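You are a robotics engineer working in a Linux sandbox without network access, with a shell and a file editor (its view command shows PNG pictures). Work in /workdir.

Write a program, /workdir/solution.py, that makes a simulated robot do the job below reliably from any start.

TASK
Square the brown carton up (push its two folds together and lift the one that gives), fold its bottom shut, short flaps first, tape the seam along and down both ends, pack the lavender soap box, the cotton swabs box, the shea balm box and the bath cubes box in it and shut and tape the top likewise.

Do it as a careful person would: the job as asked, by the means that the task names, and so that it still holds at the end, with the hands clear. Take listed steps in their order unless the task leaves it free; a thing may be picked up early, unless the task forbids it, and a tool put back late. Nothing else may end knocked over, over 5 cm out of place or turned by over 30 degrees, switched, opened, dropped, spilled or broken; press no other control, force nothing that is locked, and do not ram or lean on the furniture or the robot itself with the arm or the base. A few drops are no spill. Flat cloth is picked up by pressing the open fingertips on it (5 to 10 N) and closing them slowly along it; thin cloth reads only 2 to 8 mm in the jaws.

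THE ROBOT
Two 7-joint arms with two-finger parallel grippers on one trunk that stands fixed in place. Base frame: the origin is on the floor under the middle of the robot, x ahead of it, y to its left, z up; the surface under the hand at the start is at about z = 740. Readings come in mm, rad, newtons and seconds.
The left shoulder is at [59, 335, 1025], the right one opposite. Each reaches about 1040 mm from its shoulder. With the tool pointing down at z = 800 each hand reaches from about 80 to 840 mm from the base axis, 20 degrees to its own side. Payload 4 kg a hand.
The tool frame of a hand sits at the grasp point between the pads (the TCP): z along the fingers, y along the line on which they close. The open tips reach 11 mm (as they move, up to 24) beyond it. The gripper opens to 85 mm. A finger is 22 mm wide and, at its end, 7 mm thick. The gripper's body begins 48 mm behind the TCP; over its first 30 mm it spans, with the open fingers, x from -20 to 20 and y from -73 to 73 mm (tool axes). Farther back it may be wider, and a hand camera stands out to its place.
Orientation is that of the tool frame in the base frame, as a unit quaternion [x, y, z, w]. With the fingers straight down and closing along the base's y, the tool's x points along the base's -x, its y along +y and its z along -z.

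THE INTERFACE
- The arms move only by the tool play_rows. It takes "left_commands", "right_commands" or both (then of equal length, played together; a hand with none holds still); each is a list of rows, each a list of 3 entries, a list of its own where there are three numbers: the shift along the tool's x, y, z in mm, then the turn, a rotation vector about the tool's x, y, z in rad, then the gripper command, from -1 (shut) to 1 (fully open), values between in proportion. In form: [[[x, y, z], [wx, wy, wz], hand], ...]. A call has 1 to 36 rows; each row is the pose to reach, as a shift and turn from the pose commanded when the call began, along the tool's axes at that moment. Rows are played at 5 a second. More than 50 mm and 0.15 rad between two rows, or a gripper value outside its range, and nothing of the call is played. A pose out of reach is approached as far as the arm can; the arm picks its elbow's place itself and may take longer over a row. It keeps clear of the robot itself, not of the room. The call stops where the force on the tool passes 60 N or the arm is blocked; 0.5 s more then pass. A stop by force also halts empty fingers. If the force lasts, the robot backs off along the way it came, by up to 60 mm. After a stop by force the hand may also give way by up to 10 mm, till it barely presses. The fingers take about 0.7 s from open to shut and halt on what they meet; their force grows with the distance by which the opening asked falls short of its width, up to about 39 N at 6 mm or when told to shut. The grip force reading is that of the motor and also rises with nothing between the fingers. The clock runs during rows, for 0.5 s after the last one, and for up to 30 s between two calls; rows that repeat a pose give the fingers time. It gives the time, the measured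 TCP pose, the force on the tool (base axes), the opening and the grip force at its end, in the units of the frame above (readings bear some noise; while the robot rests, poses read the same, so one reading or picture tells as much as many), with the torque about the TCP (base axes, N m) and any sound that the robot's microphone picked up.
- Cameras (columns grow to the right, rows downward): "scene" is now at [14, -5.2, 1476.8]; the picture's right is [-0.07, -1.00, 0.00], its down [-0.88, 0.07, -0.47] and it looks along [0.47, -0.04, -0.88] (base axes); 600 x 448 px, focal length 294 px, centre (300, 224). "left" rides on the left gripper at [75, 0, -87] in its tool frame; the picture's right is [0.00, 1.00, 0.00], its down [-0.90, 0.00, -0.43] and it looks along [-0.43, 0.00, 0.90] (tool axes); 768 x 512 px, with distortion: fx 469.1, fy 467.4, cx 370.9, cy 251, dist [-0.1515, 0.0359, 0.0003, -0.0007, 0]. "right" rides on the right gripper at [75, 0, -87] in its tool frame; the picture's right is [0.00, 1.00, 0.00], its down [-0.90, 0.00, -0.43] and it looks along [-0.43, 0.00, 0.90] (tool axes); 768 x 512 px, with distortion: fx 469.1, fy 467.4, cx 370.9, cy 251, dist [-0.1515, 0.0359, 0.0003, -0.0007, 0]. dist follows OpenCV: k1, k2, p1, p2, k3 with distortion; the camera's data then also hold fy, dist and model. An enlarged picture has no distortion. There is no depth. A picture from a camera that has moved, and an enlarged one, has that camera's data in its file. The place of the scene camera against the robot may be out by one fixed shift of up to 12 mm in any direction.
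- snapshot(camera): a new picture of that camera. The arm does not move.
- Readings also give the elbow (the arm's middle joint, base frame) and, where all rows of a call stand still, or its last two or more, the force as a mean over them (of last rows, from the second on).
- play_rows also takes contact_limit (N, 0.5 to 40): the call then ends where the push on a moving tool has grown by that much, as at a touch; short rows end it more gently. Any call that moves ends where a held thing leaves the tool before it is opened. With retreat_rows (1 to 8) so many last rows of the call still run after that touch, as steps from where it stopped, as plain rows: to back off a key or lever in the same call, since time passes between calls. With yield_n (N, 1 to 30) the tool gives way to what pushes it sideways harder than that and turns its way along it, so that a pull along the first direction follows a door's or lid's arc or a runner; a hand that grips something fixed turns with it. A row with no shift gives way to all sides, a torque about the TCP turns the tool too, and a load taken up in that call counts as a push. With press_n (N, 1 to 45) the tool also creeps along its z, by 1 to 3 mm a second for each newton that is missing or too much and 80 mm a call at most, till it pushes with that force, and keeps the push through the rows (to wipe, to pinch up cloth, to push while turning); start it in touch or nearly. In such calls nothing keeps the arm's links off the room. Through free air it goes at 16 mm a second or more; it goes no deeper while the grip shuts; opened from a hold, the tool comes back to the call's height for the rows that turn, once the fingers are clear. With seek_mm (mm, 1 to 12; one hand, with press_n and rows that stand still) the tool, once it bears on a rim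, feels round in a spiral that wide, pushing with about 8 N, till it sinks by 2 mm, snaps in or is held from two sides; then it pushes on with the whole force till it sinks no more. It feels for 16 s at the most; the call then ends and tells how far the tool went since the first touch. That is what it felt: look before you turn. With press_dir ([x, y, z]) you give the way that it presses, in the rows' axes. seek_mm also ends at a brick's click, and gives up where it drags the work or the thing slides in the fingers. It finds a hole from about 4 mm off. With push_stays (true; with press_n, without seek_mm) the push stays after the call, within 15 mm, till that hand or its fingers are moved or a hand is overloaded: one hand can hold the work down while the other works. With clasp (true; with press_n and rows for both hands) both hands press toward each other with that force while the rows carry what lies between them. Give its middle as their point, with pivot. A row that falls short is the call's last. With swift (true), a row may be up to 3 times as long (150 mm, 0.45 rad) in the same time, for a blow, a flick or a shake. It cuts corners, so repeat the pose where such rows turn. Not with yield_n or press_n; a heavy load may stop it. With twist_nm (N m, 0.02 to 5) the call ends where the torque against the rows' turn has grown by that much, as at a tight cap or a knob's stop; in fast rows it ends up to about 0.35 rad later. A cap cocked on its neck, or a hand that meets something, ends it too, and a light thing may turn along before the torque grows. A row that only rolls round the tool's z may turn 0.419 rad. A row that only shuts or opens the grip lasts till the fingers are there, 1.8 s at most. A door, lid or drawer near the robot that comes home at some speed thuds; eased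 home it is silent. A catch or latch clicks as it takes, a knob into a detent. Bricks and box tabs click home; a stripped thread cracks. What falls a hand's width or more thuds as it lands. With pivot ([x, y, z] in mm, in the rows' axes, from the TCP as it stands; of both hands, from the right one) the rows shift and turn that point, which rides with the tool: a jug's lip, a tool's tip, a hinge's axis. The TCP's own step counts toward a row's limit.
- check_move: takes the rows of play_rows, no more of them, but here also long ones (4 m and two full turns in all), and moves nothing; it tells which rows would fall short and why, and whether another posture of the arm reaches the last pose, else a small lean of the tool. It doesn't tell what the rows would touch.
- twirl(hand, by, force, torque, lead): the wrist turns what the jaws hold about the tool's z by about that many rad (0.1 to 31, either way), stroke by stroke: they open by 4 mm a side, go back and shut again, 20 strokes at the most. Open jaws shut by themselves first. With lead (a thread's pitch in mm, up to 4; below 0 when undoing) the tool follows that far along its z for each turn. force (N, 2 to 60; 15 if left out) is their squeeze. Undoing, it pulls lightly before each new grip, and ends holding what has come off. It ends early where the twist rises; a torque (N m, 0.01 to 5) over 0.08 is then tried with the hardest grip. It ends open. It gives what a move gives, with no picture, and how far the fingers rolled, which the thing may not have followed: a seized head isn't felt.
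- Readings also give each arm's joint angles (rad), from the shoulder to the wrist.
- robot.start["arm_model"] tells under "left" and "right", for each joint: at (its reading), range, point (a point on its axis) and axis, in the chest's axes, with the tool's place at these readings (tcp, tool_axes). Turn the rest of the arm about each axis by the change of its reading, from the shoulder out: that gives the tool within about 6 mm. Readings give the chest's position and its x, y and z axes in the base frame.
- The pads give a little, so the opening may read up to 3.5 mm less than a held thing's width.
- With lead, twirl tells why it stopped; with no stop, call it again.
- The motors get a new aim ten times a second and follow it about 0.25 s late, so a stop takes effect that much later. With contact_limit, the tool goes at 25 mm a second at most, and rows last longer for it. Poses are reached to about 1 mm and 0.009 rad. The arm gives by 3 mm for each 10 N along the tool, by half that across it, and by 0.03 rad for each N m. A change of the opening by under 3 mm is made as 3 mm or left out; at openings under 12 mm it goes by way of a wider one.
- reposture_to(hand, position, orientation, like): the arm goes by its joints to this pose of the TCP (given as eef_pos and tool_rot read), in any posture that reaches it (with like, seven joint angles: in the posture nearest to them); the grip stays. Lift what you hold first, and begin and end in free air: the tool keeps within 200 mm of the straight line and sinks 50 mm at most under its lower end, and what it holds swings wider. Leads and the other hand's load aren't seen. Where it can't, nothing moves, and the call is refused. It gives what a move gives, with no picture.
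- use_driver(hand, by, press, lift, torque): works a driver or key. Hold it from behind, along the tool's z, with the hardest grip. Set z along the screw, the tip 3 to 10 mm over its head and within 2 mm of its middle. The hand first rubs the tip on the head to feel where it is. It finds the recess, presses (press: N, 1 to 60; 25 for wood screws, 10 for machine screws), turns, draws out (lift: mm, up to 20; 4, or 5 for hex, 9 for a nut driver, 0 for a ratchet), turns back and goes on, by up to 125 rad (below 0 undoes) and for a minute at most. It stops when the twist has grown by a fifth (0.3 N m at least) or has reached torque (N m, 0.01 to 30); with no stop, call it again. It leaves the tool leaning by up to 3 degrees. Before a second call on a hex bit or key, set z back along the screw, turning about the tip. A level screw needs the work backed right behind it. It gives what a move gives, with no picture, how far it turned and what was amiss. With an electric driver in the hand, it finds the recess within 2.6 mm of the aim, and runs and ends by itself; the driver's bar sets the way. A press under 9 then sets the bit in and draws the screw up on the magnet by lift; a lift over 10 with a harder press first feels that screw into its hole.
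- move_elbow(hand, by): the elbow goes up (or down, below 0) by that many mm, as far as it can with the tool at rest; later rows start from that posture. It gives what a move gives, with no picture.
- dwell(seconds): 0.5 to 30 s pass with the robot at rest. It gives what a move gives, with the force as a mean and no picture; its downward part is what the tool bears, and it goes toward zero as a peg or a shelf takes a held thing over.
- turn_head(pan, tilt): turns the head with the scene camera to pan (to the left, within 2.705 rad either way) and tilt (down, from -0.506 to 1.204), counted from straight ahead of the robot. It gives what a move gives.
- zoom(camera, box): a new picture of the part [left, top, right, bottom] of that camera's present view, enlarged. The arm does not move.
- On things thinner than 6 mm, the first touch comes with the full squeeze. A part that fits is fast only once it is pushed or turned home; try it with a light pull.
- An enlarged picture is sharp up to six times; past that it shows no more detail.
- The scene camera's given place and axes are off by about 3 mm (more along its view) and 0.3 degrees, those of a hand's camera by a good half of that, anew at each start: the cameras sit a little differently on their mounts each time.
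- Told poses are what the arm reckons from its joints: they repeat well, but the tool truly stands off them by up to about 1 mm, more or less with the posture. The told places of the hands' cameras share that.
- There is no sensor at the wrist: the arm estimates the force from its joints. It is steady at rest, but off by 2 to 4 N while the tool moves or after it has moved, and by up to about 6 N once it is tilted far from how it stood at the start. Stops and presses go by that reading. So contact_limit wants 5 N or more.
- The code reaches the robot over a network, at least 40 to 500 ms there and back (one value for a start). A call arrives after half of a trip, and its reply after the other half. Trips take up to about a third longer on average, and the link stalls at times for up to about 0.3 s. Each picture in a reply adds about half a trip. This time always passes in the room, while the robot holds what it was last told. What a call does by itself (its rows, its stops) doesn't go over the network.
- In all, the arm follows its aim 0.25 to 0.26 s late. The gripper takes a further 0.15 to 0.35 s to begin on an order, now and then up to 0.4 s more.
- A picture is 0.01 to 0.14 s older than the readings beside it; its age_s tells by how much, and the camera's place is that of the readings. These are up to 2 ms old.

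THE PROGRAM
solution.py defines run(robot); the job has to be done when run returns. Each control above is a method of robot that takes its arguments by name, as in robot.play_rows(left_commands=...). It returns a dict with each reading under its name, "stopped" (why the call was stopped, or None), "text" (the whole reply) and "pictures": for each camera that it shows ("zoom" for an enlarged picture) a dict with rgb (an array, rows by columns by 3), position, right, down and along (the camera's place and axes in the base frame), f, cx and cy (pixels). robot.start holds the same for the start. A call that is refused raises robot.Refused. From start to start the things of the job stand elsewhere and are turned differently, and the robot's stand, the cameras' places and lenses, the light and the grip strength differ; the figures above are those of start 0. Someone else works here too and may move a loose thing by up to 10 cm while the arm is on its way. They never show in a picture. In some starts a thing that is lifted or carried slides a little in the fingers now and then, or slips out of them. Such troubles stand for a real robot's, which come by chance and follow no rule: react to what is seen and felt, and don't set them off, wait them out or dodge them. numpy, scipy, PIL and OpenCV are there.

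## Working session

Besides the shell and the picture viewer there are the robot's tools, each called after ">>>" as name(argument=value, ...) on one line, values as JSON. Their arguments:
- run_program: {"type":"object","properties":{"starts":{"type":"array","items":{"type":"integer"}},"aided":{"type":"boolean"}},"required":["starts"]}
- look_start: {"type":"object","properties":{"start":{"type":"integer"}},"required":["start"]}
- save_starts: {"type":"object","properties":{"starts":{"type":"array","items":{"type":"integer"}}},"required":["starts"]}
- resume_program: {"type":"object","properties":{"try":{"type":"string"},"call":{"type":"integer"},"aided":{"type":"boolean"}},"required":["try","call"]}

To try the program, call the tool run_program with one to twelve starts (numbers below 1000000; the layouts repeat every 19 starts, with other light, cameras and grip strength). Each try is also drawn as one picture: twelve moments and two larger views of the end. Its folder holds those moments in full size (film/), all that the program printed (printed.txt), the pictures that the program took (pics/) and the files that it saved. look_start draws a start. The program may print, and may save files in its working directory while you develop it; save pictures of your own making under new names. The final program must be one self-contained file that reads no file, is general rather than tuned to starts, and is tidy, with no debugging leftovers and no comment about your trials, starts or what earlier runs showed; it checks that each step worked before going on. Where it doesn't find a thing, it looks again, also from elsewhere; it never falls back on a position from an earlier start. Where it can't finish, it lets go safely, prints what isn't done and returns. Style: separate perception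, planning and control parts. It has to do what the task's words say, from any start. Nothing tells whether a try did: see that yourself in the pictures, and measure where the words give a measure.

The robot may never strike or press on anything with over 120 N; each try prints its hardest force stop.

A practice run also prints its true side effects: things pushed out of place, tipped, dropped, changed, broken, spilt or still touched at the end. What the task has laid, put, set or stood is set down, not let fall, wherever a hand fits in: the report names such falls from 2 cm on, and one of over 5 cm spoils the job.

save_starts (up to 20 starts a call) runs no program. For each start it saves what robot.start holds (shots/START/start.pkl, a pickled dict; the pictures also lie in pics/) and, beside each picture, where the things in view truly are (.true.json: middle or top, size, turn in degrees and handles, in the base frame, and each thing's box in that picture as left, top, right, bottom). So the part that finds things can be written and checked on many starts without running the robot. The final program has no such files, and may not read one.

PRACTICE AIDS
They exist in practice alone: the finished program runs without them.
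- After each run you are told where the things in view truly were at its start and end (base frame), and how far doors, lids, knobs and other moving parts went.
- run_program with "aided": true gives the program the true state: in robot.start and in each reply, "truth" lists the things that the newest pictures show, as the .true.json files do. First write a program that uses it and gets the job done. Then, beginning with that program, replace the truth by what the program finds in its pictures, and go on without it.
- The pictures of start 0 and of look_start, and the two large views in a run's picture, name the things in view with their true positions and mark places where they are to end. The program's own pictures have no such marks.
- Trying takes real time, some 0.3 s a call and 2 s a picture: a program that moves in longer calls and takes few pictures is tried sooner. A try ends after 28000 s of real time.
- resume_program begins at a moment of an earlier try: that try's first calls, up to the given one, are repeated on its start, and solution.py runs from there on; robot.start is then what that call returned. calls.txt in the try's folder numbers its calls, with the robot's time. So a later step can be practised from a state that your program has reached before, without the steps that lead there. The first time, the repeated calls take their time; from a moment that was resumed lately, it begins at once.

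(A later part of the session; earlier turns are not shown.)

```bash
cd /workdir && cat dev/s/4_job.py | sed -n 1,420p
```

```text
# ======================================================================================
# The job
# ======================================================================================

class Job:
    """The steps in their order. Each looks before it touches, and looks again to see that it worked.

    A step that raises Trouble can be begun anew once the hands have let go.
    """

    ASIDE = {"left": np.array([460.0, 340.0, 1035.0]), "right": np.array([430.0, -520.0, 1035.0])}
    ATTEMPTS = 5

    def __init__(self, robot):
        models = {hand: ArmModel(robot.start, hand) for hand in HANDS}
        self.arms = Arms(robot, models)
        self.sight = Sight(robot, self.arms)
        self.planner = SitePlanner(models, self.sight.table)
        self.carton = self.shape = self.site = self.pitch = None
        self.gun = self.gun_home = self.hold = self.box_home = None
        self.packed = []
        self.strip_laid = False
        self.attempt = 0

    def steps(self):
        return [
            ("look the table over", self.survey),
            ("square the carton up", self.square_up),
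            ("stand it bottom up", lambda: self.quarter_turn(TUBE, INVERTED)),
            ("place it for taping", self.bring_to_taping),
            ("fold the bottom shut", self.fold_shut),
            ("tape the bottom", self.tape),
            ("put the tape gun back", self.put_gun_back),
            ("place the carton for turning", self.bring_to_turning),
            ("lay it on its side", lambda: self.quarter_turn(INVERTED.shut(), LYING)),
            ("stand it upright", lambda: self.quarter_turn(LYING, UPRIGHT)),
            ("place it for packing", self.bring_to_taping),
            *[(f"pack the {name}", partial(self.pack, name)) for name in GOODS],
            ("fold the top shut", self.fold_shut),
            ("tape the top", self.tape),
            ("put the tape gun back", self.put_gun_back),
        ]

    def do(self, step):
        for self.attempt in range(self.ATTEMPTS):
            try:
                return step()
            except Trouble as trouble:
                last = trouble
                self.let_go()
        raise last

    def let_go(self):
        """Put down what the hands hold and take them aside, as far as each part of that works."""
        for part in (self.withdraw_gun, partial(self.withdraw, "left"), partial(self.withdraw, "right"),
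                     self.return_box, self.return_gun, partial(self.aside, left=-Y, right=X)):
            with suppress(Trouble):
                part()

    def withdraw(self, hand):
        arms = self.arms
        if hand not in arms.held:
            if 2 < arms.opening(hand) - arms.told[hand].gap:
                arms.grip(hand, min(FULL_GAP, arms.opening(hand) + 12))
            pose = arms.measured(hand).opened(arms.told[hand].gap)
            back = pose.moved(-30 * pose.R[:, 2])
            arms.move(**{hand: [back, back.level(max(back.p[2], self.ASIDE[hand][2]))]}, step=15)

    def aside(self, left=None, right=None):
        """Take the hands out of the view of the carton, each with its camera toward the given side."""
        goals = {hand: Pose(self.ASIDE[hand], axes(-Z, camera), FOLD_GAP)
                 for hand, camera in zip(HANDS, (left, right)) if camera is not None and hand not in self.arms.held}
        if goals:
            self.arms.swing(**goals)
        for hand in goals:
            self.arms.unwind(hand)

    def look(self, *shapes):
        """Find the carton, which has one of these shapes or else the one it had."""
        self.carton, self.shape = self.sight.carton(self.carton, shapes or [self.shape])
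        return self.carton

    def confirm(self):
        if self.sight.carton_moved(self.carton, self.shape):
            raise Trouble("the carton was moved")

    def survey(self):
        arms = self.arms
        arms.move(**{hand: [arms.told[hand].level(max(1045, arms.told[hand].p[2])),
                            replace(arms.told[hand], p=self.ASIDE[hand])] for hand in HANDS})
        for hand in HANDS:
            arms.reposture(hand, Pose(self.ASIDE[hand], axes(-Z, X), FULL_GAP))
        self.carton, self.gun = self.sight.survey()
        self.look(FLAT)

    # ---- squaring up

    def slide_flat(self):
        """Draw the flat carton to where there is room to open it and tip it over."""
        arms = self.arms
        arms.swing(*flat_viewing_poses(self.carton))
        flat = self.carton = self.sight.align(self.carton, FLAT, HANDS)
        self.site, self.pitch = self.planner.turning_site(flat, flat=True)
        path = [slide_poses(place, 4) for place in [flat] + self.planner.slide_path(flat, self.site)]
        arms.swing(*slide_poses(flat, 150))
        arms.prepare(*zip(*path))
        arms.move(*slide_poses(flat, 45))
        self.confirm()
        arms.move(*path[0], step=8, rest=2)
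        arms.move(*zip(*path), step=10, turn=0.05, rest=2)
        arms.move(*[[pose, pose.moved(90 * Z)] for pose in slide_poses(self.site, 30)], step=20)
        self.carton = self.site
        if not self.look(FLAT).near(self.site, 20, 6):
            raise Trouble("the flat carton did not come along")

    def lift_fold(self, push, lower):
        """Push the folds together and lift the right one. Where the carton stays flat, lay it down again."""
        arms, flat, first = self.arms, self.carton, self.shape.wall

        def poses(angle, push):
            return (left_fold_pose(flat, 7 + 15 * ramp(angle, 50, 75) + 8 * ramp(angle, 85, 92), push),
                    right_fold_pose(flat, angle, push, lower * ramp(angle, 30, 10)))

        def follow(*angles):
            angles = [angle for angle in angles if angle >= first] or [first]
            arms.move(*zip(*[poses(angle, push * ramp(angle, 42, 12)) for angle in angles]), step=4, turn=0.06, rest=2)

        start = poses(first, -10)
        arms.swing(*[pose.moved((110 + 150 * sin(first)) * Z) for pose in start])
        arms.prepare([start[0], left_fold_pose(flat, 30, 0), left_fold_pose(flat, 10, -120).moved(170 * Z)],
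                     [right_fold_pose(flat, angle) for angle in (first, 45, 70, 96, 120, 144) if angle >= first])
        arms.move(*[[pose.moved(60 * Z), pose.moved(20 * Z)] for pose in start])
        arms.move(*start, step=8)
        follow(2, 2, *range(3, 13))
        follow(*range(15, 46, 3))
        if (arms.give("right") - arms.give("left")) @ flat.u > 17:
            follow(*range(42, 2, -4), 2)
            arms.move(*start, step=4)
            raise Trouble("the carton does not open")
        follow(*range(50, 90, 5), 88, 92, 96)

    def fold_past_square(self):
        """Fold the walls well past square, so that they spring back to about square."""
        arms, flat = self.arms, self.carton
        arms.move(right=right_fold_pose(flat, 97, press=11), step=2, rest=2)
        left = arms.told["left"]
        arms.move(left=[left.moved(10 * Z - 12 * flat.u), left.moved(70 * Z - 50 * flat.u),
                        left_fold_pose(flat, 10, -120).moved(170 * Z)])
        arms.move(right=[right_fold_pose(flat, angle, press=11 - 5 * ramp(angle, 105, 120))
                         for angle in np.linspace(97, 144, 12)], step=8, rest=2)
        arms.move(right=[right_fold_pose(flat, angle, press=6 - 10 * ramp(angle, 110, 90), hooked=True)
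                         for angle in np.linspace(144, 85, 24)], step=8, rest=2)
        right = arms.told["right"]
        arms.move(right=[right.moved(30 * flat.u + 15 * Z), right.moved(100 * flat.u + 70 * Z)], step=15)

    def square_up(self):
        if self.attempt:
            self.look(FLAT, *HALF_OPEN, TUBE)
        if self.shape == FLAT and not (self.site and self.carton.near(self.site, 20, 6)):
            self.slide_flat()
        self.lift_fold(*((19, 0), (23, 2), (23, -2))[self.attempt % 3])
        self.fold_past_square()
        self.aside(left=-Y, right=Y)
        self.look(TUBE, *HALF_OPEN, FLAT)
        if self.shape.wall < 72:
            raise Trouble("the carton does not stay square")

    # ---- moving and turning the carton

    def clasp(self, poses, path):
        """Close both hands on the end walls and follow the path; poses(half) has them that far from the middle."""
        arms = self.arms
        arms.move(*poses(OUT_LONG + 22), step=30)
        arms.move(*poses(OUT_LONG + 4), step=10)
        arms.move(*poses(CLASP_HALF), step=3, rest=2)
        if (arms.give("right") - arms.give("left")) @ self.carton.u < 2:
            raise Trouble("the carton is not between the hands")
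        arms.move(*zip(*path), step=10, turn=0.06, rest=2)

    def quarter_turn(self, before, after):
        """Tip the carton a quarter turn away from the robot, between both hands."""
        arms, section = self.arms, QUARTER_TURNS[before.stand]
        if self.attempt:
            self.look(before, after)
            if self.shape.stand == after.stand:
                return

        def poses(place, turned, half, lift=0.0):
            middle = place.at(0, 0, clasp_height(section, turned) + lift)
            return clasp_poses(middle, place.u, half, CLASP_TILT, self.pitch - turned)

        start = clasp_middle(self.carton, self.shape)
        arms.swing(*poses(start, 0, OUT_LONG + 45, 90))
        path = [poses(start.toward(self.site, turned / 90), turned, CLASP_HALF, 10) for turned in range(0, 91, 6)]
        arms.prepare(*zip(*path))
        self.confirm()
        self.clasp(lambda half: poses(start, 0, half), path)
        arms.move(*poses(self.site, 90, CLASP_HALF, 1), step=3, rest=2)
        arms.move(*poses(self.site, 90, OUT_LONG + 8, 1), step=4)
        arms.move(*zip(poses(self.site, 90, OUT_LONG + 25, 8), poses(self.site, 60, OUT_LONG + 70, 110)))
        self.carton = self.site
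        if after != LYING:
            self.aside(left=X, right=Y)
        self.look(after, before)
        if self.shape.stand != after.stand:
            raise Trouble("the carton did not tip over")

    def carry_shut(self):
        """Take the carton, whose upper flaps are folded in, to its site between both hands."""
        arms, start = self.arms, self.carton

        def poses(place, half, lift=0.0):
            return clasp_poses(place.at(0, 0, self.shape.rim - 28 + lift), place.u, half, TURN_TILT)

        arms.swing(*poses(start, OUT_LONG + 25, 90))
        self.confirm()
        self.clasp(lambda half: poses(start, half),
                   [poses(start.toward(self.site, share), CLASP_HALF, 7) for share in np.linspace(0, 1, 13)])
        arms.move(*poses(self.site, CLASP_HALF, 0), step=3, rest=2)
        arms.move(*poses(self.site, OUT_LONG + 8), step=4)
        arms.move(*poses(self.site, OUT_LONG + 60, 40))
        self.carton = self.site
        if not self.look().near(self.site, 25, 8):
            raise Trouble("the carton did not come along")

    def draw_open(self, goal):
        """Take the open carton by its far long flap to the goal."""
        arms, start, rim = self.arms, self.carton, self.shape.rim
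        above = pinch_pose(start, rim, 40).moved(70 * Z)
        arms.swing(right=above.level(max(above.p[2], self.ASIDE["right"][2])))
        arms.move(right=above)
        self.confirm()
        arms.move(right=pinch_pose(start, rim, 40), step=15)
        arms.take("right", 0, BOARD)
        arms.move(right=[pinch_pose(start.toward(goal, share), rim + 1, 0) for share in np.linspace(0, 1, 16)],
                  step=12, turn=0.08, rest=2)
        arms.release("right", 40)
        arms.lift(right=70 * Z)
        self.carton = goal
        arms.move(right=arms.told["right"].level(self.ASIDE["right"][2]))
        arms.swing(left=self.planner.viewing_pose(goal, rim), right=Pose(self.ASIDE["right"], axes(-Z, goal.w), FOLD_GAP))
        self.carton = self.sight.align(goal, self.shape, ["left"])
        self.aside(left=X)
        if not self.carton.near(goal, 20, 6):
            raise Trouble("the carton did not come along")

    def bring_to_turning(self):
        self.site, self.pitch = self.planner.turning_site(self.look(), flat=False)
        self.carry_shut()

    def bring_to_taping(self):
        if self.attempt:
            self.look()
        self.site = self.planner.taping_site(self.planner.gun_hold(self.gun), self.shape.rim)
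        self.draw_open(self.site)

    def bring_back(self):
        """Take the carton back to its site if it has left it."""
        if self.carton.near(self.site, 25, 8):
            return
        if any(self.shape.flaps):
            self.carry_shut()
            self.aside(left=-Y, right=X)
        else:
            self.draw_open(self.site)

    # ---- the flaps

    def fold_short_flaps(self):
        """Ends with the open right hand holding both short flaps down."""
        arms, carton, rim = self.arms, self.carton, self.shape.rim
        start = short_flap_poses(carton, rim, 0, 0, back=18)
        arms.swing(*[pose.moved(lift * Z) for pose, lift in zip(start, (50, 60))])
        self.confirm()
        arms.move(*start, step=20)
        path = [short_flap_poses(carton, rim, min(95, angle + 15 * ramp(angle, 25, 55)), angle)
                for angle in range(0, 96, 5)]
        arms.move(*zip(*path), step=7, rest=2)
        above = start[0].moved(40 * Z).opened(FULL_GAP / 2)
        arms.move(left=[arms.told["left"].moved(12 * Z - 25 * carton.u), above, above.moved(-110 * carton.w)], step=25)

    def fold_long_flap(self, hand, first, lead):
        arms, carton, rim, side = self.arms, self.carton, self.shape.rim, -1 if hand == "left" else 1
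        above = long_flap_pose(carton, rim, side, first, press=-15)
        path = [long_flap_pose(carton, rim, side, angle, 4 * ramp(angle, 80, 50), lead * ramp(angle, 55, 85))
                for angle in np.linspace(first, 91, 16)]
        arms.swing(**{hand: above.moved(20 * Z + 30 * side * carton.w)})
        arms.prepare(**{hand: path})
        arms.move(**{hand: above}, step=20)
        arms.move(**{hand: path[0]}, step=4, rest=2)
        arms.move(**{hand: path}, step=6, rest=2)

    def fold_shut(self):
        arms, shapes = self.arms, self.shape.folding_stages()
        self.look(*(shapes if self.attempt else shapes[:1]))
        self.bring_back()
        carton, rim, (near, far, _) = self.carton, self.shape.rim, self.shape.flaps
        if max(near, far) < 20:
            self.fold_short_flaps()
        self.fold_long_flap("left", near, lead=20)
        arms.lift(right=110 * Z * (max(near, far) < 20), step=20)
        self.fold_long_flap("right", far, lead=10)
        arms.move(*[[long_flap_pose(carton, rim, side, angle, lead=20 * ramp(angle, 30, 80))
                     for angle in np.linspace(90, 25, 12)] for side in (-1, 1)], step=8)
        arms.lift(left=50 * Z - 40 * carton.w, right=50 * Z + 40 * carton.w)
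        self.aside(left=-Y, right=X)
        self.look(*shapes[::-1])
        if min(self.shape.flaps[:2]) < 25:
            raise Trouble("the long flaps are not folded in")

    # ---- the tape gun

    def take_gun(self):
        arms = self.arms
        self.gun = self.sight.find_gun(self.gun, self.carton, self.shape)
        for height in (150, 150, 60, 60, 60):
            aimed = self.gun
            arms.swing(right=self.planner.gun_hold(aimed).lying(aimed, 50).moved(height * Z))
            self.gun = self.sight.lying_gun(aimed)
            if height < 100 and self.gun.near(aimed, 10, 5):
                break
        self.gun_home = self.gun_home or self.gun
        self.hold = self.planner.gun_hold(self.gun)
        grasp = self.hold.lying(self.gun, 50)
        arms.move(right=grasp.moved(45 * Z))
        if arms.move(right=grasp, step=5, contact_limit=10):
            raise Trouble("something is in the way of the tape gun's handle")
        arms.take("right", 0, HANDLE_WIDTH)
        arms.lift(right=200 * Z, step=20)
        self.check_hold()

    def check_hold(self):
        """See how the gun sits in the fingers by now."""
        self.hold = self.sight.held_gun(self.hold)
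        if not self.hold.secure():
            raise Trouble("the tape gun has slid too far in the fingers")

    def withdraw_gun(self):
        """Raise the gun from the carton before the other hand lets the flaps go."""
        if "right" in self.arms.held and self.hold:
            arms, carton, pose = self.arms, self.carton, self.arms.told["right"]
            along, across, height = carton.frame.T @ (self.hold.roller(pose) - carton.at(0, 0, self.shape.rim))
            if abs(across) < OUT_SHORT and abs(along) < WALL_ROLL + 40 and height < 80:
                pose = pose.moved(18 * np.sign(along) * (height < 5) * carton.u)
                arms.move(right=[pose, pose.moved((80 - height) * Z)], step=12)

    def return_gun(self):
        if "right" in self.arms.held and self.hold:
            arms = self.arms
            with suppress(Trouble):
                self.hold = self.sight.held_gun(self.hold)
            rest = self.planner.gun_rest(self.gun_home, self.hold)
            arms.carry("right", rest.moved(190 * Z))
            self.gun = self.gun_home
            arms.move(right=rest.moved(45 * Z), step=30)
            arms.move(right=rest, step=5, rest=2)
            arms.release("right", 50)
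            arms.lift(right=150 * Z)
        self.hold = None

    def put_gun_back(self):
        if self.attempt and not self.sight.find_gun(self.gun, self.carton, self.shape).near(self.gun_home, 25, 12):
            self.take_gun()
        self.return_gun()
        self.aside(right=Y)
        self.gun = self.sight.find_gun(self.gun, self.carton, self.shape)
        if not self.gun.near(self.gun_home, 25, 12):
            raise Trouble("the tape gun is not back in its place")
        self.gun_home = None

    # ---- the tape

    def roller(self, along, above, lean):
        return self.hold.rolling(self.carton, self.shape.rim, along, above, lean)

    def press_roller(self, end, above, lean, force):
        """Press the roller on this end wall with the force, or till the handle pries the fingers apart.

        Returns where along the seam the hand then aims.
        """
        arms, along, normal = self.arms, end * (WALL_ROLL - 6), end * self.carton.u
        free, opening = arms.torque("right"), arms.opening("right")
        for _ in range(5):
            arms.move(right=self.roller(along, above, lean), step=4, rest=3)
            lever = np.cross(self.hold.roller(arms.told["right"]) - arms.told["right"].p, normal) / 1000
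            missing = force - (arms.torque("right") - free) @ lever / (lever @ lever)
            if missing > -2.5 and (missing < 0 or arms.opening("right") > opening + 0.25):
                return along
            along -= end * float(np.clip((missing + 0.4) * (0.6 + 30 * lever @ lever), -4, 3))
        if missing > force / 2:
            raise Trouble("the roller does not find the end wall")
        return along

    def start_strip(self):
        """With the left hand holding both flaps shut, run the tape up the first end wall and onto the seam."""
        arms, carton, rim = self.arms, self.carton, self.shape.rim
        hover = self.roller(*APPROACH[0])
        arms.swing(left=seam_hold_pose(carton, rim, -65).moved(-110 * carton.w))
        arms.prepare(left=[seam_hold_pose(carton, rim, press) for press in (-65, 15)] + [side_hold_pose(carton, rim, 15)],
                     avoid=self.hold.start_balls(carton, rim))
        arms.carry("right", hover)
        arms.prepare(right=[self.roller(*where) for where in APPROACH + STRIP])
        self.confirm()
        self.check_hold()
        arms.move(left=[seam_hold_pose(carton, rim, press) for press in (-65, -45)], step=30)
        arms.move(left=seam_hold_pose(carton, rim, 15), step=6, rest=2)
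        arms.move(right=[self.roller(*where) for where in APPROACH], step=25, turn=0.1, rest=3)
        self.check_hold()
        arms.move(right=self.roller(*APPROACH[-1]), step=10, rest=3)
        arms.sounds.clear()
        along = self.press_roller(-1, -START_DEPTH, START_LEAN, 5.0)
        arms.move(right=[self.roller(along, 0, START_LEAN), self.roller(along + 3, 6, START_LEAN),
                         self.roller(-HALF_LONG, 7, FIRST_LEAN), self.roller(-78, 6, FIRST_LEAN)], step=5, rest=2)
        if not arms.heard("rip"):
            raise Trouble("the tape does not stick")

    def finish_strip(self):
        """With the left hand out of the way, run the tape along the seam and down the last end wall, and cut it."""
```

```bash
cd /workdir && cat dev/s/4_job.py | sed -n 420,570p
```

```text
        """With the left hand out of the way, run the tape along the seam and down the last end wall, and cut it."""
        arms, carton, rim = self.arms, self.carton, self.shape.rim
        arms.move(left=seam_hold_pose(carton, rim, -10), step=8)
        arms.move(left=seam_hold_pose(carton, rim, -40).moved(-30 * carton.w))
        arms.swing(left=side_hold_pose(carton, rim, -30))
        arms.move(left=side_hold_pose(carton, rim, 15), step=6, rest=2)
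        arms.move(right=self.roller(HALF_LONG - 4, 6, TOP_LEAN), step=8)
        arms.move(right=[self.roller(OUT_LONG + 4, 6, TOP_LEAN), self.roller(WALL_ROLL + 5, 2, TOP_LEAN + 4)], step=4)
        arms.move(right=self.roller(WALL_ROLL + 5, -6, END_LEAN), turn=0.08, rest=3)
        along = self.press_roller(1, -6, END_LEAN, 5.5)
        arms.move(right=[self.roller(along, -depth, END_LEAN) for depth in (END_DEPTH, END_DEPTH, CUT_DEPTH)], step=6)
        arms.sounds.clear()
        for lean in np.arange(46, CUT_LEAN - 1, -4):
            if not arms.heard("snap"):
                arms.move(right=self.roller(along, -CUT_DEPTH, lean), step=6, rest=2)
        arms.move(right=self.roller(WALL_ROLL + 22, 10 - CUT_DEPTH, 42), step=6)
        arms.move(right=self.roller(WALL_ROLL + 22, 50, 42), step=20)
        arms.move(left=side_hold_pose(carton, rim, -12), step=8)
        arms.lift(left=70 * Z - 30 * carton.w)

    def check_tape(self):
        """Look at the seam and at both end walls."""
        arms, rim = self.arms, self.shape.rim
        self.aside(left=-Y, right=Y)
        self.look(self.shape.shut(), self.shape.folded())
        missing = ["the flaps"]
        if min(self.shape.flaps[:2]) > 80:
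            arms.swing(*[self.planner.end_viewing_pose(hand, self.carton, rim) for hand in HANDS])
            missing = self.sight.untaped(self.carton, self.shape)
            self.aside(left=-Y, right=Y)
        self.strip_laid = False
        if missing:
            raise Trouble(f"there is too little tape on {' and '.join(missing)}")

    def tape(self):
        if not self.strip_laid:
            if self.attempt:
                self.look(self.shape.folded(), self.shape.shut())
            self.bring_back()
            self.take_gun()
            if not self.look(self.shape.folded(), self.shape.shut()).near(self.site, 30, 10):
                raise Trouble("the carton was moved")
            self.start_strip()
            self.finish_strip()
            self.strip_laid = True
            self.return_gun()
        self.check_tape()

    # ---- the goods

    def take_box(self, box, others):
        """Returns the box as it is taken, and how far from its middle the hand holds it."""
        arms = self.arms
        aimed, grasp = self.planner.box_grip(box, others, self.carton)
        if hand_room(grasp, self.carton) < HAND_ROOM + 4:
            self.draw_open(self.planner.site_clear_of(grasp, self.carton))
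        for height in (165, 60, 60, 60):
            arms.swing(left=grasp.moved(height * Z))
            box = self.sight.box(aimed, 105)
            steady = box.place.near(aimed.place, 8, 6)
            aimed, grasp = self.planner.box_grip(box, others, self.carton, quarters=[0])
            if hand_room(grasp, self.carton) < HAND_ROOM:
                raise Trouble(f"the {box.name} is too near the carton")
            if height < 100 and steady:
                break
        arms.swing(left=grasp.moved(45 * Z))
        arms.move(left=grasp.moved(28 * Z), rest=1)
        if arms.move(left=grasp, step=5, contact_limit=7):
            raise Trouble(f"something is in the way of the {box.name}")
        box = self.sight.box(aimed, 35)
        if not box.place.near(aimed.place, 6, 6):
            raise Trouble(f"the {box.name} was moved")
        arms.take("left", box.size[0] - 3, box.size[0])
        self.box_home = arms.told["left"]
        return box, box.place.local(grasp.p)[1]

    def set_down(self, rest, slack):
        """Lower the box till it bears, and open the fingers. It has to bear within slack of its rest."""
        arms = self.arms
        for _ in range(2):
            arms.move(left=rest.moved(-2 * Z), step=5, rest=1, contact_limit=6)
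            if arms.measured("left").p[2] < rest.p[2] + slack:
                arms.release("left", rest.gap + 12)
                self.box_home = None
                return
        raise Trouble("the box does not get down to its place")

    def return_box(self):
        if "left" in self.arms.held:
            arms, home = self.arms, self.box_home
            arms.move(left=arms.told["left"].level(CARRY_HEIGHT), step=15)
            arms.swing(left=home.level(CARRY_HEIGHT))
            arms.move(left=home.moved(30 * Z), step=25)
            self.set_down(home, 30)
            arms.lift(left=150 * Z)

    def put_in(self, box, along):
        """Set the box that the hand holds on the lower stack in the carton."""
        arms = self.arms
        rest = box_pose(stacked(box, self.carton, self.packed)[0], along).opened(arms.told["left"].gap)
        arms.move(left=arms.told["left"].level(CARRY_HEIGHT), step=30)
        self.confirm()
        arms.swing(left=rest.level(CARRY_HEIGHT))
        self.set_down(rest, 14)
        arms.move(left=arms.told["left"].level(CARRY_HEIGHT), step=20)

    def see_packed(self, box):
        """Look for the box on the stacks in the carton. Returns whether it is there."""
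        carton = self.carton
        for expected in stacked(box, carton, self.packed):
            self.arms.swing(left=box_pose(expected).level(CARRY_HEIGHT).opened(FULL_GAP))
            found = self.sight.packed_box(expected, carton)
            if found and found.within(carton):
                self.packed.append(replace(found, place=Place(*carton.local(found.place.at()), found.place.yaw - carton.yaw)))
                return True
        return False

    def pack(self, name):
        self.look(UPRIGHT)
        if not self.attempt:
            self.bring_back()
        goods = self.sight.goods(list(GOODS)[len(self.packed):], self.carton)
        box = goods.pop(name, None)
        if box:
            box, along = self.take_box(box, goods.values())
            self.put_in(box, along)
        if not self.see_packed(box or Box(name, self.carton, GOODS[name], FLOOR)):
            raise Trouble(f"the {name} is not in the carton")
        with suppress(Trouble):
            self.aside(left=X)


def run(robot):
    job = Job(robot)
    steps = job.steps()
    for number, (_, step) in enumerate(steps):
        try:
            job.do(step)
        except Trouble as trouble:
            print(f"Stopped: {trouble}. Not done: {', '.join(name for name, _ in steps[number:])}.")
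            return
    print("The carton is packed, shut and taped.")
```

```bash
cd /workdir && cat dev/s/3_control.py
```

```text
# ======================================================================================
# Control
# ======================================================================================

class Arms:
    """Moves the hands through poses in the base frame and keeps track of what they were last told."""

    ROWS_PER_CALL = 36

    def __init__(self, robot, models):
        self.robot, self.models, self.reading = robot, models, robot.start
        self.told = {hand: self.measured(hand) for hand in HANDS}
        self.held = {}      # the width of what each hand holds
        self.sounds = []

    def measured(self, hand):
        turn = Rotation.from_quat(self.reading[hand + "_tool_rot"]).as_matrix()
        return Pose(np.array(self.reading[hand + "_eef_pos"], float), turn, self.opening(hand))

    def opening(self, hand):
        return float(self.reading[hand + "_opening"])

    def joints(self, hand):
        return np.array(self.reading[hand + "_joint angles"], float)

    def force(self, hand):
        return np.array(self.reading[hand + "_ft_force"], float)

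    def torque(self, hand):
        return np.array(self.reading[hand + "_torque"], float)

    def give(self, hand):
        """How far a load has pushed the hand off the pose it was told."""
        return self.measured(hand).p - self.told[hand].p

    def heard(self, sound):
        return any(sound in line for line in self.sounds)

    def _check_loads(self):
        for hand, width in list(self.held.items()):
            squeezed = self.opening(hand) > self.told[hand].gap + 0.8 and self.reading[hand + "_gripper_force"] > 3
            if not squeezed or abs(self.opening(hand) - width) > 5:
                del self.held[hand]
                raise Trouble(f"the {hand} hand has lost its hold")

    def _note(self, reading):
        self.reading = reading
        self.sounds += [line for line in reading["text"].splitlines() if line.startswith("heard")]

    def _adopt(self, hand):
        self.told[hand] = self.measured(hand).opened(self.told[hand].gap)

    def _rows(self, legs, step, turn):
        """Poses for each hand, row by row, through its waypoints; the hands pass their waypoints together."""
        now = {hand: self.told[hand] for hand in legs}
        rows = []
        for i in range(max(map(len, legs.values()))):
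            goal = {hand: poses[min(i, len(poses) - 1)] for hand, poses in legs.items()}
            count = max(max(np.linalg.norm(goal[hand].p - now[hand].p) / step,
                            np.linalg.norm(now[hand].turn_to(goal[hand])) / turn) for hand in legs)
            count = max(1, int(np.ceil(count - 1e-6)))
            rows += [{hand: now[hand].toward(goal[hand], k / count) for hand in legs} for k in range(1, count + 1)]
            now = goal
        return rows

    def _play(self, rows, options):
        """One call. Returns the number of rows that were done, and why it stopped, if it did."""
        commands = {}
        for hand in rows[0]:
            start = self.told[hand]
            commands[hand + "_commands"] = [
                [(start.R.T @ (row[hand].p - start.p)).tolist(), start.turn_to(row[hand]).tolist(),
                 float(np.clip(2 * row[hand].gap / FULL_GAP - 1, -1, 1))] for row in rows]
        try:
            self._note(self.robot.play_rows(**commands, **options))
        except self.robot.Refused as refusal:
            raise Trouble(f"a move was refused: {refusal}") from refusal
        stop = self.reading["stopped"]
        if not stop:
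            self.told.update(rows[-1])
            short = [line for line in self.reading["text"].splitlines() if "out of reach" in line]
            for hand in rows[0]:
                if any(line.startswith(hand) for line in short):
                    self._adopt(hand)
            return len(rows), short[0] if short else None
        number = re.search(r"row (\d+)", stop)
        done = min(int(number.group(1)), len(rows)) if number else len(rows)
        self.told.update(rows[done - 1])
        for hand in HANDS:
            self._adopt(hand)
        return done, stop

    def reposture(self, hand, pose, q=None):
        """Go by the joints to a nearby pose in free air, in this posture or the usual one."""
        q = self.models[hand].usual(pose) if q is None else q
        try:
            self._note(self.robot.reposture_to(hand=hand, position=pose.p.tolist(), like=q.tolist(),
                                               orientation=Rotation.from_matrix(pose.R).as_quat().tolist()))
        except self.robot.Refused:
            return
        self.told[hand] = pose.opened(self.told[hand].gap)

    def unwind(self, hand):
        """Bring an arm whose hand is far from everything into its usual posture, if it is not."""
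        model, q = self.models[hand], self.joints(hand)
        if q[1] < 0.05 or q[5] < 0.1 or abs(q[4]) > 2 or model.swivel(model.forward(q)[2]) < 3:
            self.reposture(hand, self.told[hand])

    def _set_elbow(self, hand, q):
        """Swing the elbow to its place in this posture, with the tool at rest."""
        model = self.models[hand]
        now = model.forward(self.joints(hand))[2]
        if model.swivel(now) < 2:
            return self.reposture(hand, self.told[hand], q)
        try:
            self._note(self.robot.move_elbow(hand=hand, by=float(model.forward(q)[2][3, 2] - now[3, 2])))
        except self.robot.Refused:
            pass

    def ready_elbow(self, hand, poses, enough=0.05, avoid=()):
        """Set the elbow so that the arm can follow the poses. Returns how many of them it then can."""
        model, q = self.models[hand], self.joints(hand)
        margins = model.margins_along(q, poses, avoid)
        if margins.min() >= enough:
            return len(poses)

        def merit(margins, swivel):
            return np.minimum.accumulate(np.minimum(margins, 0.35)).mean() + min(margins.min(), 0.35) - abs(swivel - 40) / 900

        best = (merit(margins, 40), margins, None)
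        for swivel, posture in model.swung(q, self.told[hand]):
            margins = model.margins_along(posture, poses, avoid)
            if merit(margins, swivel) > best[0] + 0.01:
                best = (merit(margins, swivel), margins, posture)
        _, margins, posture = best
        if posture is not None:
            self._set_elbow(hand, posture)
        tight = np.flatnonzero(margins < min(0.04, margins[0] - 0.01))
        return max(2, tight[0] - 2) if len(tight) else len(poses)

    def prepare(self, left=None, right=None, avoid=()):
        """Set the elbows for a whole manoeuvre while the hands are still free."""
        for hand, poses in zip(HANDS, (left, right)):
            if poses is not None:
                self.ready_elbow(hand, [row[hand] for row in self._rows({hand: list(poses)}, 60, 0.2)], 0.25, avoid)

    def move(self, left=None, right=None, step=45.0, turn=0.13, rest=0, **options):
        """Play waypoints (or one pose) for one hand or both. Returns whether a touch ended it early."""
        legs = {hand: [poses] if isinstance(poses, Pose) else list(poses)
                for hand, poses in zip(HANDS, (left, right)) if poses is not None}
        rows = self._rows(legs, step, turn)
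        rows += rows[-1:] * rest
        for _ in range(len(rows) + 4):
            if not rows:
                break
            before = dict(self.told)
            count = min(self.ready_elbow(hand, [row[hand] for row in rows[:self.ROWS_PER_CALL]]) for hand in rows[0])
            done, stop = self._play(rows[:count], options)
            self._check_loads()
            if not stop:
                rows = rows[done:]
            elif "left the tool" in stop:
                # Fingers that come free of a load read like a loss, so go on.
                rest_of = [{**before, **row} for row in rows[done - 1:]]
                rows = self._rows({hand: [row[hand] for row in rest_of] for hand in HANDS}, step, turn)
            elif "contact_limit" in options and "out of reach" not in stop:
                return True
            else:
                raise Trouble(stop)
        return False

    def grip(self, hand, gap):
        self.move(**{hand: self.told[hand].opened(gap)}, rest=4)

    def take(self, hand, gap, width):
        self.grip(hand, gap)
        self.held[hand] = width
        self._check_loads()

    def release(self, hand, gap):
        del self.held[hand]
        self.grip(hand, gap)

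    def lift(self, left=None, right=None, step=30.0):
        """Shift the hands by these vectors."""
        shifts = {hand: shift for hand, shift in zip(HANDS, (left, right)) if shift is not None}
        self.move(**{hand: self.told[hand].moved(shift) for hand, shift in shifts.items()}, step=step)

    def _roll_path(self, hand, goal):
        """Waypoints to the goal that roll the way round for which the wrist has the room."""
        start = self.told[hand]
        upright = [spin_between(pose.R[:, 2], -Z) @ pose.R for pose in (start, goal)]
        roll = np.degrees(np.arctan2(np.cross(upright[0][:, 0], upright[1][:, 0])[2], upright[0][:, 0] @ upright[1][:, 0]))
        model, best = self.models[hand], None
        for angle in (roll, roll - 360 * np.sign(roll)):
            path = []
            for share in np.linspace(0, 1, 9)[1:]:
                along = unit((1 - share) * start.R[:, 2] + share * goal.R[:, 2])
                R = spin_between(-Z, along) @ spin(Z, share * angle) @ upright[0]
                path.append(Pose(start.p + share * (goal.p - start.p), R, goal.gap))
            q, beyond = self.joints(hand), 0.0
            for pose in path:
                q = model.follow(q, pose, limited=False)[0]
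                beyond = max(beyond, abs(q[6]) - 2.6)
            cost = beyond + abs(angle) / 720
            if best is None or cost < best[0]:
                best = (cost, path)
        return best[1]

    def carry(self, hand, goal):
        """Go to a pose in free air with a long load, by the way that leaves the joints the most room."""
        start, model = self.told[hand], self.models[hand]
        best = (-np.inf, None)
        for share, turned, inward in itertools.product((0.25, 0.5), (0.25, 0.5, 0.75), (0, 60, 120)):
            via = start.toward(goal, turned)
            p = start.p + share * (goal.p - start.p)
            via = replace(via, p=p + inward * unit((model.shoulder - p) * [1, 1, 0])).level(max(start.p[2], goal.p[2]) - 30)
            rows = [row[hand] for row in self._rows({hand: [via, goal]}, 80, 0.25)]
            merit = min(model.margins_along(self.joints(hand), rows).min(), 0.25) - inward / 3000
            best = max(best, (merit, via), key=lambda option: option[0])
        self.move(**{hand: [best[1], goal]}, step=30, turn=0.1)

    def swing(self, left=None, right=None):
        """Go straight to poses in free air, however far the hands have to roll."""
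        self.move(**{hand: self._roll_path(hand, goal) for hand, goal in zip(HANDS, (left, right)) if goal is not None},
                  turn=0.145)
```

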